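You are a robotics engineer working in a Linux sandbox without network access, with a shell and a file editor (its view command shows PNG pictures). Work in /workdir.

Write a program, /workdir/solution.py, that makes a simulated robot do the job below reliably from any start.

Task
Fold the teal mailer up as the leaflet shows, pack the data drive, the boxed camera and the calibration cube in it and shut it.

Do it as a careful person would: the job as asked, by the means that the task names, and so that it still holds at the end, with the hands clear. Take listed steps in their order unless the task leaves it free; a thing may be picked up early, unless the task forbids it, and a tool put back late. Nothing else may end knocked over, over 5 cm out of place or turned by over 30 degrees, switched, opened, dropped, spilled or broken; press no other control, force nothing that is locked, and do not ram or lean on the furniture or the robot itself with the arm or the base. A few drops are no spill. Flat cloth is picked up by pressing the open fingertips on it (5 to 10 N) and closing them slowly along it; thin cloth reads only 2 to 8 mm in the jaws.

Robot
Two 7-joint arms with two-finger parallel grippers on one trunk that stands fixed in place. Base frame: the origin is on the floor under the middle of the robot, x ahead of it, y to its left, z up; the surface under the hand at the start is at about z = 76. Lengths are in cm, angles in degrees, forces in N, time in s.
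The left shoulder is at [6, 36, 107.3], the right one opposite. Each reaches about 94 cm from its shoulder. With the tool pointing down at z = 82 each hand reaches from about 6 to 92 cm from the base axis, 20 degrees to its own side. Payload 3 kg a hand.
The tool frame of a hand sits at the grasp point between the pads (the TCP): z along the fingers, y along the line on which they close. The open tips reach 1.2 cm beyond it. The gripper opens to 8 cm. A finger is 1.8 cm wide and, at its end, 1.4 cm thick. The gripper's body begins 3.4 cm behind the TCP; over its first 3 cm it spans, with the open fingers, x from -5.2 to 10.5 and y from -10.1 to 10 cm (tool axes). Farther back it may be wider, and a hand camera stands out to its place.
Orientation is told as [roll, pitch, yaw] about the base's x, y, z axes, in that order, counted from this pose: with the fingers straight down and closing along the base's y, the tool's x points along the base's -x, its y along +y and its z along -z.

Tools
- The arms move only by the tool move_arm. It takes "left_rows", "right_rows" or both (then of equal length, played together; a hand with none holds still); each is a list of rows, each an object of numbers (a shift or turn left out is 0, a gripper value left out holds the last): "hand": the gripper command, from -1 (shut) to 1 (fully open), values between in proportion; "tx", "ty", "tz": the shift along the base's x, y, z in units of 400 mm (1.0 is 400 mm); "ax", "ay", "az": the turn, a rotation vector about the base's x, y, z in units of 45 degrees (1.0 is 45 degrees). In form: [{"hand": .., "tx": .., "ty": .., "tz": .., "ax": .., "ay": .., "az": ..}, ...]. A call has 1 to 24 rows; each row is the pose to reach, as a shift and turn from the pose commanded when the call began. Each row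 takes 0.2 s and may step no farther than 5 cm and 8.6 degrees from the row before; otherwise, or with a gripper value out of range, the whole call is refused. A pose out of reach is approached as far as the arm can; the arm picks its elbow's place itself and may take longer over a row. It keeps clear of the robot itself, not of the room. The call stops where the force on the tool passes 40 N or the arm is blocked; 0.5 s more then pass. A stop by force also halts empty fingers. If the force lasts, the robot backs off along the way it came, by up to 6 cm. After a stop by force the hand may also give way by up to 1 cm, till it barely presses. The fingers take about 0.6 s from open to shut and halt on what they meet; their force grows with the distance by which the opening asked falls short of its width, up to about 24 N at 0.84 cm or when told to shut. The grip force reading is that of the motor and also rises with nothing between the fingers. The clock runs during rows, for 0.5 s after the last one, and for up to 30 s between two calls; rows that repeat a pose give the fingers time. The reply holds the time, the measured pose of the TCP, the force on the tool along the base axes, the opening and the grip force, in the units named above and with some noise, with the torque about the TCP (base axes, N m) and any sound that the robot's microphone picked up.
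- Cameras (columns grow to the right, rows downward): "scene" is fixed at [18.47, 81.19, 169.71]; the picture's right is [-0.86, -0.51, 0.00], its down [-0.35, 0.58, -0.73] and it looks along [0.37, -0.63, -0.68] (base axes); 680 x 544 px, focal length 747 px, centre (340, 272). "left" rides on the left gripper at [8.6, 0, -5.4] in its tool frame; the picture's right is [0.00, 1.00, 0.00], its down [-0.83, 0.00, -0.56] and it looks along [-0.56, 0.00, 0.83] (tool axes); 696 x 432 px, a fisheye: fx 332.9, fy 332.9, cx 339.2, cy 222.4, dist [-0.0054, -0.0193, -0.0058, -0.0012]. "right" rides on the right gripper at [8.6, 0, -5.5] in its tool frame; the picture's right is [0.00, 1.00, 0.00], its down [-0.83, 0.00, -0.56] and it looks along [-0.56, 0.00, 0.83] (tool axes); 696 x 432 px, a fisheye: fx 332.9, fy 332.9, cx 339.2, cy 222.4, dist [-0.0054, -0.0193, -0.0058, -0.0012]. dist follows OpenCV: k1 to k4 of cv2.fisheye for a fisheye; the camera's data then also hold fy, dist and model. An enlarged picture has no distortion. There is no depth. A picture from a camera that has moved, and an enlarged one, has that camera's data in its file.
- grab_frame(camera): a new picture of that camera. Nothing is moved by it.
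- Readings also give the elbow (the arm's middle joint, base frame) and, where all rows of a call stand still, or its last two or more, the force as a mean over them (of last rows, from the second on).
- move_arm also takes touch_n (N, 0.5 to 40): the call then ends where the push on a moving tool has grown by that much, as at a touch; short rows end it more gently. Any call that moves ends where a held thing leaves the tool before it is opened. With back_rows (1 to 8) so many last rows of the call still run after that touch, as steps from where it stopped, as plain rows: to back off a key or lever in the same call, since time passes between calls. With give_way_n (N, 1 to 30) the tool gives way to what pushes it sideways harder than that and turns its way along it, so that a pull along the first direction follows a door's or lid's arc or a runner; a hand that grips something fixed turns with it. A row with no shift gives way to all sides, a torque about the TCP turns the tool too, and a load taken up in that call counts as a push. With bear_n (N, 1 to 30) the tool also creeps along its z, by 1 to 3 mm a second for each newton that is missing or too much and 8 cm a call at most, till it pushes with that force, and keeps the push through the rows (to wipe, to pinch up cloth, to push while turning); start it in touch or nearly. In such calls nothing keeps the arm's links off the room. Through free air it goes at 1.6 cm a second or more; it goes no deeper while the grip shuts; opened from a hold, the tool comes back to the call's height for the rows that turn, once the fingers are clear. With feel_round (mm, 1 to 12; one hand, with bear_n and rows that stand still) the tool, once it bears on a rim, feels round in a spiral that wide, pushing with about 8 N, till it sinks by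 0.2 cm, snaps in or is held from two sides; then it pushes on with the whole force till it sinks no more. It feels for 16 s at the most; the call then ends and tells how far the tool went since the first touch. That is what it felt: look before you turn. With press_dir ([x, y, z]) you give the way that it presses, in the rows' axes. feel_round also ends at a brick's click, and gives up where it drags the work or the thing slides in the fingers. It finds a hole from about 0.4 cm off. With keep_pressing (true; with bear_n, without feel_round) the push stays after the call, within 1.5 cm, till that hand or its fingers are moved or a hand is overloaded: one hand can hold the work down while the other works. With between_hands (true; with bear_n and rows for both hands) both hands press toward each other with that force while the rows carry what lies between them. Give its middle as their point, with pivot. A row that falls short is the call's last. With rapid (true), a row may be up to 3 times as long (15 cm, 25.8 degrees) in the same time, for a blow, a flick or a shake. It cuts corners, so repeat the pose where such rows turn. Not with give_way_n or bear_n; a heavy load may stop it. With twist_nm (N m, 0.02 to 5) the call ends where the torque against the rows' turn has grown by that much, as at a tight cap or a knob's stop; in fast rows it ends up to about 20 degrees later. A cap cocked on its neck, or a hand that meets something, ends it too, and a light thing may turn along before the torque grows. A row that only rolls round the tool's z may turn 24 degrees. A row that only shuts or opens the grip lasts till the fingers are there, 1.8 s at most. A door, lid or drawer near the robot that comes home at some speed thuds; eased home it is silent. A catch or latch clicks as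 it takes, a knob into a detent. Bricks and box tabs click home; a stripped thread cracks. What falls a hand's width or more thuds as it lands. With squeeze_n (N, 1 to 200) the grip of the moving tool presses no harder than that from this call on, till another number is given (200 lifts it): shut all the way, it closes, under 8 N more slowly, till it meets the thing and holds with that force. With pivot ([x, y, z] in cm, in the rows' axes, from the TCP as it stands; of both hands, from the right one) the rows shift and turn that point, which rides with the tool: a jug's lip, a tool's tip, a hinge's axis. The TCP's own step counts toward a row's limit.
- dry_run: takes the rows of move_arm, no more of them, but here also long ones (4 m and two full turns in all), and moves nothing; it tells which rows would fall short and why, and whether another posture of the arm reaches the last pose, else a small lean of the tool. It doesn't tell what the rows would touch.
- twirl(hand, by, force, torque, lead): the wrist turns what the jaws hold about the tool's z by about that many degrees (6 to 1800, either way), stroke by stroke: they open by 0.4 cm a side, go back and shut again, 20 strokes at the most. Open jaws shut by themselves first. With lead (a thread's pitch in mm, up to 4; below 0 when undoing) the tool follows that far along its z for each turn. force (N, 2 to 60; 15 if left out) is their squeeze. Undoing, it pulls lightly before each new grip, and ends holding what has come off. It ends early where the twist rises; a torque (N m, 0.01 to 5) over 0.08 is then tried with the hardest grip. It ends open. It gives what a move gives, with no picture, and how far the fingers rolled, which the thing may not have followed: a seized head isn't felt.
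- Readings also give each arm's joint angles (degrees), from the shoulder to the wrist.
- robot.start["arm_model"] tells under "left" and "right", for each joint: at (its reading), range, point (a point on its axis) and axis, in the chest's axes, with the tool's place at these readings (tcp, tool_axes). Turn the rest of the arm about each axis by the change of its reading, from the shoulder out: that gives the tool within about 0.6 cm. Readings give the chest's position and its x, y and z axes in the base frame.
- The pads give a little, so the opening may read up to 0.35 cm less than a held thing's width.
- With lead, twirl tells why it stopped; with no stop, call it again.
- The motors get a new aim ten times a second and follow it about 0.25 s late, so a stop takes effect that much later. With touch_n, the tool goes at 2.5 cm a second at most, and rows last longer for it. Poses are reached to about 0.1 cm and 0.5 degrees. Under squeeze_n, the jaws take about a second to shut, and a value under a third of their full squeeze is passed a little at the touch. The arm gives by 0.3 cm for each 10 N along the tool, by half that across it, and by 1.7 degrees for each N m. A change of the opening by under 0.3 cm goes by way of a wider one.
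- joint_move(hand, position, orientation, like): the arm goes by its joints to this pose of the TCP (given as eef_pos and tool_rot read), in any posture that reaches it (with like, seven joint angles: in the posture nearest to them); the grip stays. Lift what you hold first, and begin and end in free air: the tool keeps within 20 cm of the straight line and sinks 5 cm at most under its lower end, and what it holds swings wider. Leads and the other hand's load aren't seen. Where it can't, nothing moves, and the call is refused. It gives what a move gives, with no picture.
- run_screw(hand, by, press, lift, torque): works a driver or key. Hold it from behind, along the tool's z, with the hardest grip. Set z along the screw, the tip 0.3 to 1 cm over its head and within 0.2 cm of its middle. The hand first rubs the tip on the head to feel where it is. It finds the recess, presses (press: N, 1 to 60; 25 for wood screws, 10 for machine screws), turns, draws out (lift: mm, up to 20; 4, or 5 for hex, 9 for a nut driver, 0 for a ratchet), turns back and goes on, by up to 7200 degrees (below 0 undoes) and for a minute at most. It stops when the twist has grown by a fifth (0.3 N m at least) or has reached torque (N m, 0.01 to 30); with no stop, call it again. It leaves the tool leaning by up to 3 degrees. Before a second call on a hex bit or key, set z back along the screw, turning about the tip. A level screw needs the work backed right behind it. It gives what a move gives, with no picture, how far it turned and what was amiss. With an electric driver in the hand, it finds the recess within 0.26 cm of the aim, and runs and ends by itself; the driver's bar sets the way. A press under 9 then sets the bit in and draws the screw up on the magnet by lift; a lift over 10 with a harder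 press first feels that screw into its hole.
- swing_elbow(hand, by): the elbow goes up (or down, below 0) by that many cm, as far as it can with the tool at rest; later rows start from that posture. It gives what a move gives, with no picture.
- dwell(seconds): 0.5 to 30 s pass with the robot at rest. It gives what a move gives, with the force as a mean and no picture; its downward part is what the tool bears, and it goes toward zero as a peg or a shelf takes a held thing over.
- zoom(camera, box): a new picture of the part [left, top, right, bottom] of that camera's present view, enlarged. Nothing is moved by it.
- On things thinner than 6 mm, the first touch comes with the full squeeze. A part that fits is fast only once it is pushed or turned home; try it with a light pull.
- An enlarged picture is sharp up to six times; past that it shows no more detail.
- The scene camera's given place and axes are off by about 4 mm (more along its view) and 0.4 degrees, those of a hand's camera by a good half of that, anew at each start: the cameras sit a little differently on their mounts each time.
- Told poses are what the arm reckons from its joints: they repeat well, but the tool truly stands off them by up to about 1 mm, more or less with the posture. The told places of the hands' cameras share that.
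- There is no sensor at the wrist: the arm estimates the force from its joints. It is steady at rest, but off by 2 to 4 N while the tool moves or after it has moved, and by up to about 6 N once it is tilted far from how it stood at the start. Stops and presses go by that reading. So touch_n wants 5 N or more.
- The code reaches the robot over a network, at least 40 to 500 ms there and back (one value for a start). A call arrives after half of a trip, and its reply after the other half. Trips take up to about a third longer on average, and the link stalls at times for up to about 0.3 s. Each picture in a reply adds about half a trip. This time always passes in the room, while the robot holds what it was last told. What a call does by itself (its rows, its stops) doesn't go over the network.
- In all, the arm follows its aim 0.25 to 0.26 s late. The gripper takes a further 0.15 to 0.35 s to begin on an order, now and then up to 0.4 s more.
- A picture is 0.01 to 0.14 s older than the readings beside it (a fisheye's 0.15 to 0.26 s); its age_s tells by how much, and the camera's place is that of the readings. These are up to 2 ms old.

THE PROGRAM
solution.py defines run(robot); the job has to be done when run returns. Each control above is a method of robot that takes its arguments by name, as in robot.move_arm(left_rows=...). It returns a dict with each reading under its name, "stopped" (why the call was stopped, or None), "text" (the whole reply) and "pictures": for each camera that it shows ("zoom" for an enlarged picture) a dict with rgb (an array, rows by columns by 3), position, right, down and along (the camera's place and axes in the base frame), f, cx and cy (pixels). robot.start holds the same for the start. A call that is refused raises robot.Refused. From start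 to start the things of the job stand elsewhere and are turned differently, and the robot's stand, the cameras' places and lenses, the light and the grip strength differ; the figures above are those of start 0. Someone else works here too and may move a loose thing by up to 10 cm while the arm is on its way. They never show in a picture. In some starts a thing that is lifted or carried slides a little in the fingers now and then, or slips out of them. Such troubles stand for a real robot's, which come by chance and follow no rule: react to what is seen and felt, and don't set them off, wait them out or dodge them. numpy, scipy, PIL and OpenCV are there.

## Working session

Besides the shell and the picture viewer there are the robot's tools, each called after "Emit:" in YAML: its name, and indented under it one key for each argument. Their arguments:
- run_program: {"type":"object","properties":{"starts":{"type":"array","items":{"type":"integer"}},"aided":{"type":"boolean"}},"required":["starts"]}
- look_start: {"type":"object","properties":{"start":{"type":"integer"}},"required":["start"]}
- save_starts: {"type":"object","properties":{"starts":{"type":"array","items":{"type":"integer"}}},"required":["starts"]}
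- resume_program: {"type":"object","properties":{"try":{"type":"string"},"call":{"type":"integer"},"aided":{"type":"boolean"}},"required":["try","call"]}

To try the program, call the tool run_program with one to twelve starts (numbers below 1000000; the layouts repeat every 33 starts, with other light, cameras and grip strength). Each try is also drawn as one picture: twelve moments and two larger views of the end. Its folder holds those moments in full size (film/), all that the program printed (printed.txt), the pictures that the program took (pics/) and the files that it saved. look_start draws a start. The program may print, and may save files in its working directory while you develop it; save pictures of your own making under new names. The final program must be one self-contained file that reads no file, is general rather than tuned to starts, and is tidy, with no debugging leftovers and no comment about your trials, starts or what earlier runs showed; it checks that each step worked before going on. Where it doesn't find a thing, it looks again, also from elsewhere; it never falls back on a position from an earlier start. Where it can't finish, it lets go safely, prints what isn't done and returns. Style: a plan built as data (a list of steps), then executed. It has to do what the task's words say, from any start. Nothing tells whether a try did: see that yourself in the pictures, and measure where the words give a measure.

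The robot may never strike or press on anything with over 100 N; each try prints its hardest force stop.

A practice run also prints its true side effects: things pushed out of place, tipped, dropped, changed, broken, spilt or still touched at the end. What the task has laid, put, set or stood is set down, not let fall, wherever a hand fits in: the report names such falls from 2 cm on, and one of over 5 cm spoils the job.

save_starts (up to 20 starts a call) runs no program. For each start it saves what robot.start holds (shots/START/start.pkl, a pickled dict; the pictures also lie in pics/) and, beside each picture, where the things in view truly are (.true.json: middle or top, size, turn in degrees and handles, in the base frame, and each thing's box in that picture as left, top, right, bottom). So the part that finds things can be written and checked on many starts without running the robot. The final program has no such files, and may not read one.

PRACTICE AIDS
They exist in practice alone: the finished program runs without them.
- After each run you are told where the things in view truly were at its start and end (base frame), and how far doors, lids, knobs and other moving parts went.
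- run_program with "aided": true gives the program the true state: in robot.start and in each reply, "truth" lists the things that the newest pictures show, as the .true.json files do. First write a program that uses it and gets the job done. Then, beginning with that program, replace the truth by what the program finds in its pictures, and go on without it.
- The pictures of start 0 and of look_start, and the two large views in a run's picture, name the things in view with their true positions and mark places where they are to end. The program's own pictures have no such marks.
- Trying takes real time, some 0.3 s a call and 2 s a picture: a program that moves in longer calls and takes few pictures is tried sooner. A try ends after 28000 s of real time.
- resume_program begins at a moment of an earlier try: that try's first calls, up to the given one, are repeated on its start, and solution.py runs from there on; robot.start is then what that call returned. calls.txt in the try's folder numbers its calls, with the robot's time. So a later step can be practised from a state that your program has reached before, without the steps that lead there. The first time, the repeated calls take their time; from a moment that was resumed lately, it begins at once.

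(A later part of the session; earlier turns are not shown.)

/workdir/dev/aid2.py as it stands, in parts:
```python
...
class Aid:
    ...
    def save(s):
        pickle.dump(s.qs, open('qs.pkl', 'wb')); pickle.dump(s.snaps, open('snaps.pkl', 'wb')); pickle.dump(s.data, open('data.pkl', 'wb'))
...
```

```bash
cd /workdir; cmp solution.py dev/final_092.py && echo same; grep -n "^import\|^from" solution.py; grep -n -i "print(" solution.py; grep -n -i "trial\|debug\|todo\|start [0-9]\|earlier run\|truth\|\.save\|np\.load\|open(" solution.py; python -m pyflakes solution.py 2>&1 | head; awk 'length>120' solution.py | wc -l; sed -n 1,20p solution.py
```

```text
same
7:import math
8:import re
9:from collections import namedtuple
10:from dataclasses import dataclass
12:import cv2
13:import numpy as np
14:from scipy import ndimage, optimize
15:from scipy.spatial.transform import Rotation
858:        layer, face = view.whiteness(vec(*near, TABLE), CELL), Print(shades, CELL, item.size[2])
881:        face, top = Print(shades, CELL, item.size[2]), vec(0, 0, item.size[2])
897:            likeness, seen = Print(shades, CELL, item.size[2], part).align(view, pose, ON_TABLE, (3, 3, 0))
907:        return Print(view.patch(layer, points), 0.15, item.size[2], view.frames(points, 4).all(1))
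1844:            print("%s: %s" % (step.text, trouble))
1859:            print("%s: %s" % (step.text, trouble))
1861:        print("Not done: " + "; ".join(left.text for left in plan[number:]))
1863:    print("The mailer is folded, packed and shut.")
247:        trials = []
250:            if any(abs(start - known).max() < 8 for _, known in trials):
258:            trials.append(((worst ** 2).sum() + 0.001 * abs(start - now).max(), start))
259:        trials.sort(key=lambda trial: trial[0])
260:        return [start for cost, start in trials if cost < trials[0][0] + 0.5]
python3.13: No module named pyflakes
0
"""Folds the teal mailer, packs the data drive, the boxed camera and the calibration cube in it, and shuts it.

The mailer is a model of hinged panels that is fitted to the hands' pictures after every step; the items are found
by the print on their tops.  One hand holds the card while the other folds it, always past the wanted angle, because
it springs back.  make_plan lists the steps with their checks, and run carries them out.  Units: cm, degrees, N.
"""
import math
import re
from collections import namedtuple
from dataclasses import dataclass

import cv2
import numpy as np
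from scipy import ndimage, optimize
from scipy.spatial.transform import Rotation

LEFT, RIGHT = 1, -1
NAME = {LEFT: "left", RIGHT: "right"}
TABLE = 76.0
```

```bash
cd /workdir/dev; python chk.py 093; cd ../runs; for d in 093_*; do echo -n "$d: "; ls $d/pics/*.png | wc -l; done; ls 093_start327/pics/*.png | xargs -n1 basename | tr '\n' ' '; cd ../dev; sed -n '385,486p;553,664p' p4_job.py
```

```text
093_start324: 68
093_start325: 68
093_start326: 71
093_start327: 76
093_start328: 68
093_start329: 71
093_start330: 68
093_start331: 69
093_start332: 71
000_left.png 000_right.png 000_scene.png 002_left.png 003_right.png 004_scene.png 008_left.png 014_right.png 018_left.png 019_right.png 024_right.png 071_right.png 082_left.png 091_left.png 104_left.png 110_left.png 111_right.png 114_left.png 128_right.png 137_right.png 142_left.png 143_right.png 148_right.png 160_left.png 169_left.png 172_left.png 178_left.png 179_right.png 182_right.png 203_left.png 204_right.png 208_right.png 243_left.png 244_right.png 247_left.png 275_left.png 276_right.png 280_right.png 285_right.png 289_right.png 293_right.png 297_left.png 299_right.png 306_left.png 307_right.png 310_right.png 315_right.png 319_right.png 329_left.png 330_right.png 334_right.png 337_right.png 341_right.png 345_right.png 348_left.png 351_right.png 361_left.png 362_right.png 365_right.png 368_right.png 373_right.png 377_right.png 380_left.png 382_right.png 389_left.png 390_right.png 394_right.png 408_left.png 409_right.png 413_left.png 427_left.png 428_right.png 431_left.png 446_right.png 461_left.png 462_right.png     def side_wall(self, s):
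        """Rolls the box to get under a side wall, folds that up and over the ears, and pushes its tabs home."""
        if self.holder:
            self.unhold()
            self.look()
        grip = put(along_u(-s, 10, -1.5), (-HINGE_U - 0.1, -s * 6.4, 3.3))
        tilt = -7 if self.doubled(-s) else -18      # clear of the lid, which may overhang till a side wall holds it
        leaning = put(along_u(-s, 10, tilt), (-HINGE_U - 0.1, -s * 6.4, 3.6))
        over_grip = shift(-0.5, 0, 9) @ leaning
        gap, roll, attitude = 5.2, 20, along_v(s, 0, -5)

        def rolled(angle):
            return turn((s, 0, 0), angle, vec(0, -s * (HINGE_V + 0.15), 0))

        def up(angle, tip=0.0):
            lean = np.interp(angle + tip, (20, 50, 80), (25, 20, 0))
            lag = np.interp(angle + tip, (20, 60, 76), (1.0, 1.1, 1.9))
            edge = (0, s * (HINGE_V + 12 * cos(angle) + 0.15 * sin(angle)), 0.15 + 12 * sin(angle))
            return put(along_v(s, lean, -5), apply(rolled(tip), edge), (0, -s * (gap / 2 + FINGER), TIP - lag))

        def over(angle):
            r = np.interp(angle, (0, 70, 90), (4.3, 5.2, 6.0))
            point = (0, s * (HINGE_V - r * sin(angle) + 0.15 * cos(angle)), 5.95 + r * cos(angle) + 0.15 * sin(angle))
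            return put(attitude, point, (0, -s * (gap / 2 + FINGER), TIP))

        def down(angle):
            r = np.interp(angle, (0, 45, 65, 90), (3.95, 4.3, 4.6, 3.2))
            v = 8.66 - r * cos(angle) - 0.15 * sin(angle)
            opening = 9.48 + 0.3 * cos(angle) - v
            point = (0, s * v, 5.95 - r * sin(angle) + 0.15 * cos(angle))
            return put(attitude, point, (0, -s * opening / 2, TIP)), opening

        def astride(angle, lean=40, opening=OPEN):
            point = (0, s * (HINGE_V + 4.3 * cos(angle) + 0.15 * sin(angle)), 0.15 + 4.3 * sin(angle))
            return put(along_v(s, lean, -5), point, (0, s * opening / 2, TIP)), opening

        wait = put(along_v(s, 20), (0, s * 28, 14))
        self.clicks_before.setdefault(s, self.arms.clicks)
        self.prepare(-s, self.aside(-s), over_grip, leaning, grip, rolled(roll) @ grip)
        self.go_both({-s: [self.aside(-s), (over_grip, 4.0)], s: [self.aside(s)]})
        self.glance(-s)
        self.go(-s, leaning, grip)
        self.pinch(-s)
        self.prepare(s, wait, up(0, roll), up(55), up(90), over(45), over(90), down(90))
        self.go(s, (wait, gap))
        if self.doubled(s):
            self.go(s, (shift(0, 0, 6) @ down(90)[0], 2.5), down(90)[0])
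        elif self.bend["outer", s] > 35 and self.attempt:
            first = self.bend["outer", s] - 10
            self.go(s, (astride(first)[0] @ shift(0, 0, -7), OPEN), *map(astride, (first, *sweep(first, 90, 4))))
            self.go(s, *[astride(90, 40, opening) for opening in sweep(OPEN, 4.8, 0.5)],
                    *[astride(90, lean, 4.8) for lean in sweep(40, 0, 5)], *map(down, sweep(20, 90, 4)))
        else:
            self.go(-s, *[rolled(angle) @ grip for angle in sweep(0, roll, 4)])
            self.go(s, shift(0, s * 2, -0.5) @ up(0, roll), shift(0, s * 0.5, 0) @ up(0, roll), step=2)
            parts = sweep(0, 1, 0.06)
            self.go_both({s: [up(55 * k, roll * (1 - k)) for k in parts],
                          -s: [rolled(roll * (1 - k)) @ grip for k in parts]})
            self.go(s, *[up(angle) for angle in sweep(55, 90, 5)])
            self.go(s, *[over(angle) for angle in sweep(0, 90, 6)])
            self.go(s, *[down(angle) for angle in sweep(0, 90, 4)])
        self.latch(s)
        self.arms.jaws(-s, 4)
        self.arms.rise(-s, 8)
        self.go_both({side: [self.aside(side)] for side in NAME})
        self.bend = bent_to(self.bend, ("outer", s), 90)
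        self.bend.update({"front": 88, "back": 86, ("front ear", s): 90, ("back ear", s): 90})

    def latch(self, side):
        """Squeezes the double wall and strokes it downward till its tabs click into the base."""
        arms, pinched = self.arms, self.arms.aim[side]
        for _ in range(3):
            for stop in (pinched, (pinched, 0.0)):
                arms.play({side: [stop]})
            require(arms.width(side) > 0.6, "the side wall is not between the jaws")
            arms.play({side: [(pinched, 0.85)]})
            arms.play({side: [shift(0, 0, TABLE + 2.9 - pinched[2, 3]) @ pinched]}, step=0.2)
            arms.play({side: [arms.aim[side]] * 8}, bear_n=20)
            arms.play({side: [(arms.aim[side], 3.0)]})
            if self.clicked(side):      # the gripper's body then presses the wall's top flat
                arms.play({side: [arms.aim[side]] * 10}, bear_n=20)
            arms.rise(side, 2)
            if self.clicked(side):
                break
        arms.move(side, shift(0, 0, 5) @ pinched)

    def clicked(self, side):
        return self.arms.clicks >= self.clicks_before.get(side, math.inf) + 2

    def doubled(self, side):
        """Whether this side wall was last seen upright, with its inner half down."""
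        return self.bend["outer", side] > 82


OVER_WALL = 7.2         # the height of an item's underside as it crosses the wall
LOOKOUTS = [(60, -22), (50, -30), (72, -12), (52, 4), (74, -34), (42, -12)]
PALM = grid((2.65, 0, -3.4), (1.96, 2, 0), (4, 5, 0))       # the underside of the gripper's body, in tool axes


class Packing(Folding):
    """From the tray into the box."""

    def pick(self, item, pose):
        """Grips the item; tells the tool's pose in the item's axes, and how its top looks from there."""
        arms = self.arms
        for attempt in range(6):
            spin, tilt = self.way_to_grip(item, pose)
            grip = self.grip_on(item, tilt)
            over = shift(0, 0, 9) @ pose @ rz(spin) @ grip
            if attempt == 0:
                arms.move(RIGHT, shift(0, 0, 14) @ over)
                arms.prepare(RIGHT, [over, shift(0, 0, -9) @ over, self.frame @ shift(-3, -19.5, 7) @ grip,
                                     self.frame @ shift(0, 0, 7) @ grip, self.frame @ grip])
            arms.move(RIGHT, *[(over, OPEN)] * 3)
            last, pose = pose, self.eyes.find_anyhow(self.eyes.grab(RIGHT), item, pose[:2, 3], 11, 0.08)
            require(pose is not None, "the %s is no longer where it was" % item.name)
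            spin += round(wrap(heading(last) - heading(pose)) / item.period) * item.period
            self.things[item] = pose
            goal = pose @ rz(spin) @ grip
            if np.linalg.norm((pose - last)[:3, 3]) < 1.5:
                way = self.way_out(item, pose, goal) if attempt < 4 else None
                if way is None:
                    break
                self.slide(RIGHT, self.fingers_on(item, pose @ rz(spin), tilt), way)
                pose, self.snag = shift(*way, 0) @ pose, None
        arms.move(RIGHT, (shift(*3.2 * pose[:3, 2]) @ goal, item.size[1] + 1.6))
        self.snag = pose
        require(not arms.touch(RIGHT, goal, 9, 0.5), "a finger met something beside the " + item.name)
        arms.jaws(RIGHT, 0)
        view, pose = self.eyes.grab(RIGHT), arms.pose(RIGHT) @ inv(grip)
        require(self.holds(item) and self.eyes.gripped(view, item, pose @ rz(-spin)),
                "the jaws did not close on the middle of the " + item.name)
        self.snag = None
        return grip, self.eyes.learn(view, item, pose)

    def seat(self, item, grip, face):
        """The tool's pose in the item's axes, as the hand's camera now shows it."""
        self.go(RIGHT, *[self.at(RIGHT)] * 2)
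        view, tool = self.eyes.grab(RIGHT), self.arms.pose(RIGHT)
        pose = self.eyes.held(view, face, tool @ inv(grip))
        require(pose is not None and self.holds(item), "the %s has slid too far in the jaws" % item.name)
        return inv(pose) @ tool

    def lower(self, item, grip, face):
        """Lowers the item into the box, a little to one side if it is blocked; tells the rest of the tool's way."""
        for side in (0, -1, 1):
            grip = self.seat(item, grip, face)
            route = [shift(*np.multiply(item.leeway, side)) @ self.above_walls(shift(*point) @ grip)
                     for point in ((*item.route[0][:2], OVER_WALL), *item.route)]
            self.go(RIGHT, route[0])
            if not self.arms.touch(RIGHT, self.frame @ route[1], 10, 0.5):
                return route[2:]
            if side == 1 and apply(self.at(RIGHT) @ inv(grip), (0, 0, item.size[2]))[2] < WALL - 0.4:
                return []                   # it rests on another item and is still clear of the lid
            self.go(RIGHT, route[0], step=2)
        raise Trouble("the %s does not go into the box" % item.name)

    def pack(self, item):
        """Carries the item low to the box's side, lifts it over the wall and sets it down inside."""
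        self.unhold()
        self.go(LEFT, self.aside(LEFT))
        pose = self.find(item)
        if self.inside(pose):
            self.stowed.add(item)
            return
        grip, face = self.pick(item, pose)
        picked = self.at(RIGHT)
        lifted = shift(0, 0, 3.7) @ picked
        way = [picked, lifted, shift(0, min(0, -25.5 - picked[1, 3]), 0) @ lifted]
        way += [shift(u, v, 4.1) @ grip for u, v in ((1, -25.5), (-3, -19.5))]
        try:
            self.go(RIGHT, lifted, step=2)
            self.go(RIGHT, *way[2:], step=3)
            grip = self.seat(item, grip, face)
            way += [shift(u, v, OVER_WALL) @ grip for u, v in ((-3, -14), (-2, item.route[0][1]))]
            self.go(RIGHT, *way[-2:], step=3)
            self.glance(LEFT)
            rest = self.lower(item, grip, face)
        except Trouble:
            self.put_back(item, way)
            raise
        for stop in rest:
            self.go(RIGHT, stop, step=0.6)
        self.arms.jaws(RIGHT, item.size[1] + 0.6)
        self.things[item], down = self.frame @ shift(*item.route[-1]), self.at(RIGHT)
        self.go(RIGHT, shift(0, 0, 6) @ down, shift(-3, 0, 8) @ down, step=2)
        self.go(RIGHT, shift(-8, -4, 22) @ grip)

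    @staticmethod
    def above_walls(pose):
        """This pose of the tool, raised if the gripper's body would be down on the walls."""
        return shift(0, 0, max(0, 1.85 + abs(pose[2, 0]) * 2 - apply(pose, (0, 0, TIP))[2])) @ pose

    def put_back(self, item, way):
        """Takes the item back the way that it came and sets it down, if it is still in the jaws."""
        self.arms.aim[RIGHT] = self.arms.pose(RIGHT)
        if self.holds(item):
            reached = np.argmin([np.linalg.norm((stop - self.at(RIGHT))[:3, 3]) for stop in way[1:]]) + 1
            self.go(RIGHT, *way[reached:0:-1], step=3)
            self.arms.touch(RIGHT, self.frame @ way[0], 8, 0.5)
        self.things[item] = self.arms.pose(RIGHT)
        self.fallen.add(item)

    def inside(self, pose):
        return pose is not None and (abs(apply(inv(self.frame), pose[:3, 3])[:2]) < (4.5, 7.5)).all()

    def packed(self, item):
        """Whether the item has been seen in the box."""
        return item in self.stowed or any(self.inside(self.eyes.find(view, item, self.frame[:2, 3], 8))
                                          for view in self.views)


class Job(Packing):
    """From the packed box to the shut one."""
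```

View /tmp/m.png

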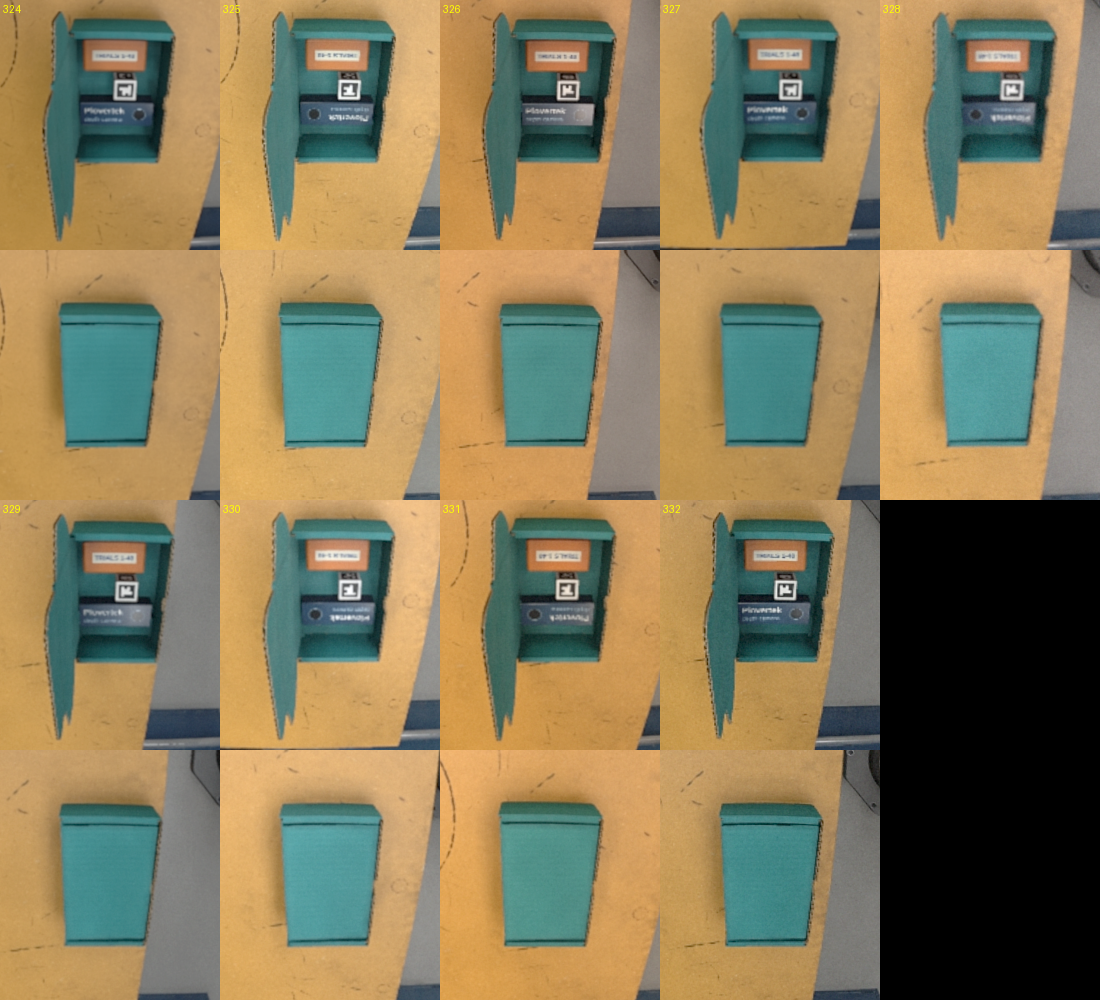

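```bash
cd /workdir/runs; sed -n 178,222p 093_start327/calls.txt | tr '\n' ';'; echo; echo; sed -n 160,186p 093_start324/calls.txt | tr '\n' ';'; python - <<'E'
from PIL import Image
import numpy as np
ps=['093_start327/pics/203_left.png','093_start327/pics/243_left.png','093_start327/pics/244_right.png','093_start327/pics/275_left.png','093_start327/pics/276_right.png','093_start327/pics/389_left.png']
S=Image.new('RGB',(696*2,432*3))
for i,p in enumerate(ps): S.paste(Image.open(p).convert('RGB').point(lambda v:int(255*(v/255)**.7)),(696*(i%2),432*(i//2)))
S.save('/tmp/m2.png')
E
```

```text
178 441.0 s move_arm;179 446.3 s move_arm;180 447.2 s move_arm;181 448.4 s move_arm;182 450.5 s move_arm;183 452.4 s move_arm;184 454.6 s move_arm;185 456.4 s move_arm;186 457.5 s move_arm;187 458.4 s move_arm;188 459.2 s move_arm;189 460.5 s move_arm;190 461.9 s move_arm;191 463.7 s move_arm;192 466.0 s move_arm;193 467.7 s move_arm;194 470.4 s move_arm;195 471.5 s move_arm;196 472.3 s move_arm;197 473.4 s move_arm;198 474.6 s move_arm;199 475.7 s move_arm;200 476.8 s move_arm;201 479.9 s move_arm;202 482.3 s move_arm;203 482.4 s grab_frame;204 482.7 s grab_frame;205 489.0 s move_arm;206 490.1 s move_arm;207 490.3 s grab_frame;208 491.9 s move_arm;209 493.1 s move_arm;210 496.6 s move_arm;211 498.3 s move_arm;212 500.0 s move_arm;213 504.3 s move_arm;214 506.4 s move_arm;215 510.0 s move_arm;216 516.0 s move_arm;217 517.4 s move_arm;218 518.8 s move_arm;219 520.0 s move_arm;220 521.4 s move_arm;221 523.3 s move_arm;222 525.5 s move_arm;

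160 411.0 s move_arm;161 411.9 s move_arm;162 413.1 s move_arm;163 414.4 s move_arm;164 415.6 s move_arm;165 416.7 s move_arm;166 419.8 s move_arm;167 422.1 s move_arm;168 422.4 s grab_frame;169 422.8 s grab_frame;170 428.9 s move_arm;171 430.0 s move_arm;172 430.3 s grab_frame;173 432.0 s move_arm;174 433.6 s move_arm;175 435.1 s joint_move;176 438.2 s move_arm;177 440.1 s move_arm;178 441.8 s move_arm;179 445.9 s move_arm;180 448.1 s move_arm;181 451.8 s move_arm;182 457.6 s move_arm;183 458.6 s move_arm;184 459.5 s move_arm;185 461.4 s move_arm;186 462.8 s move_arm;
```

View /tmp/m2.png

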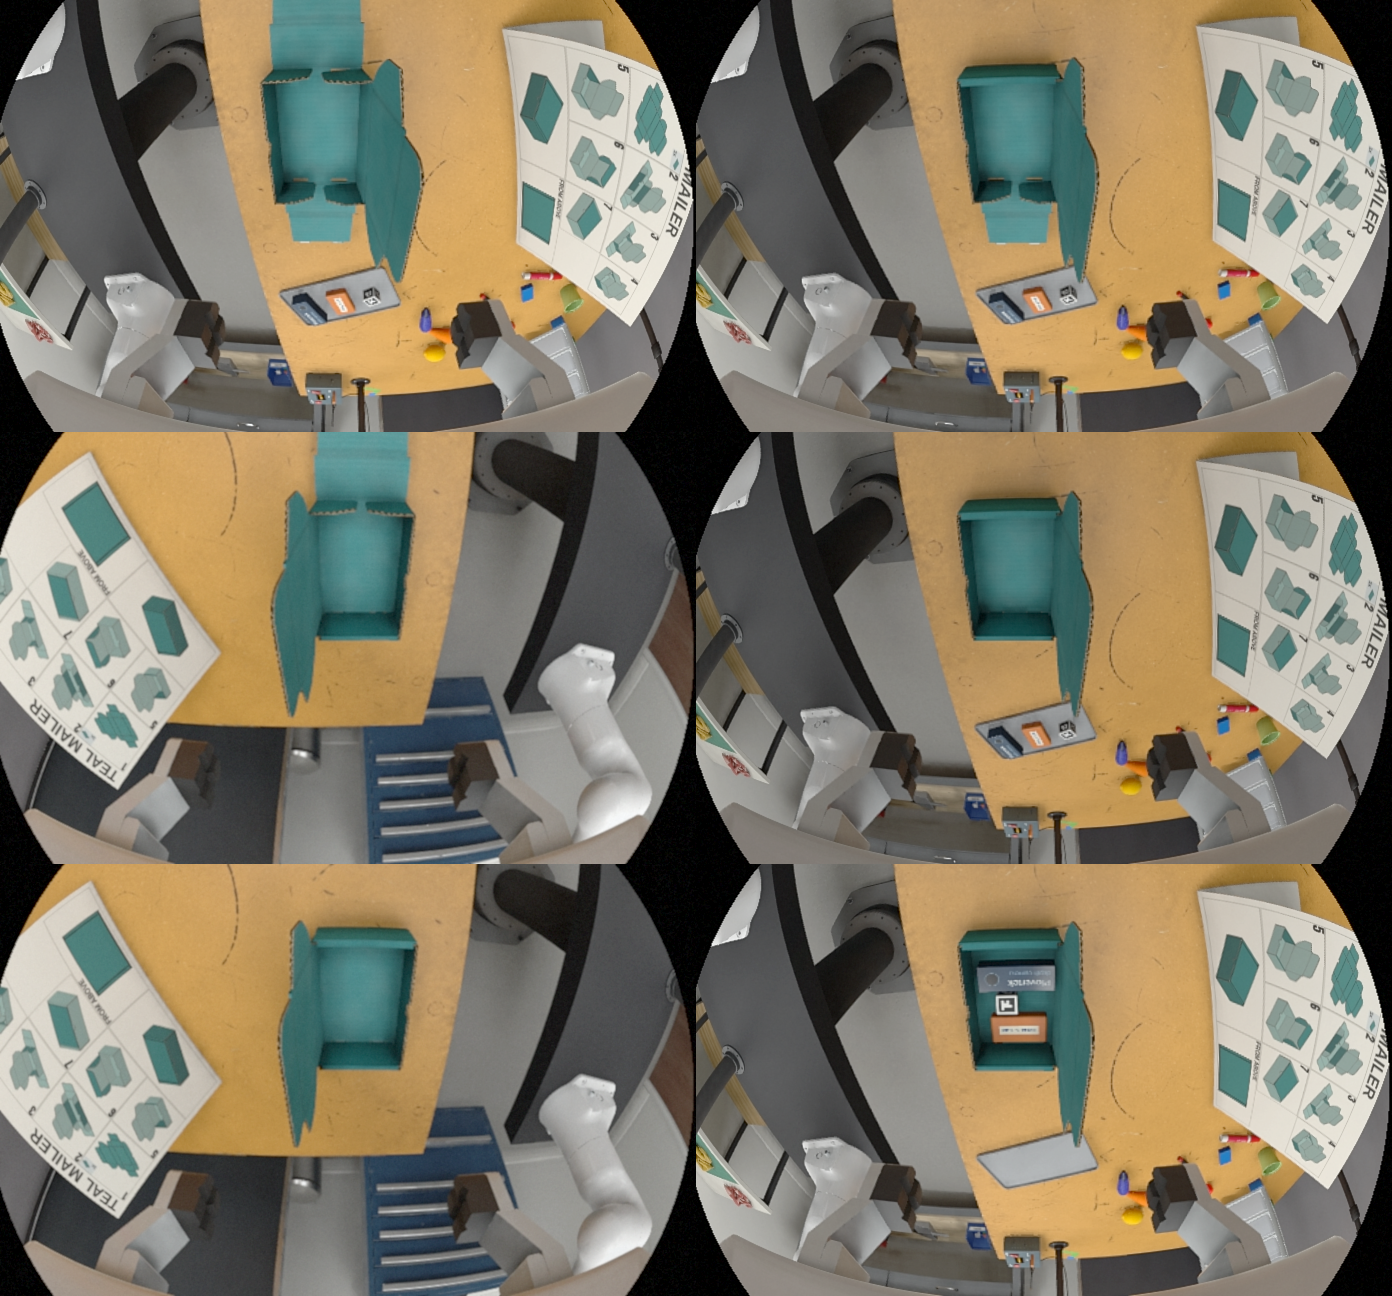

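```bash
cd /workdir; cmp solution.py runs/093_start332/solution.py && cmp solution.py runs/092_start312/solution.py && echo identical
```

```text
identical
```

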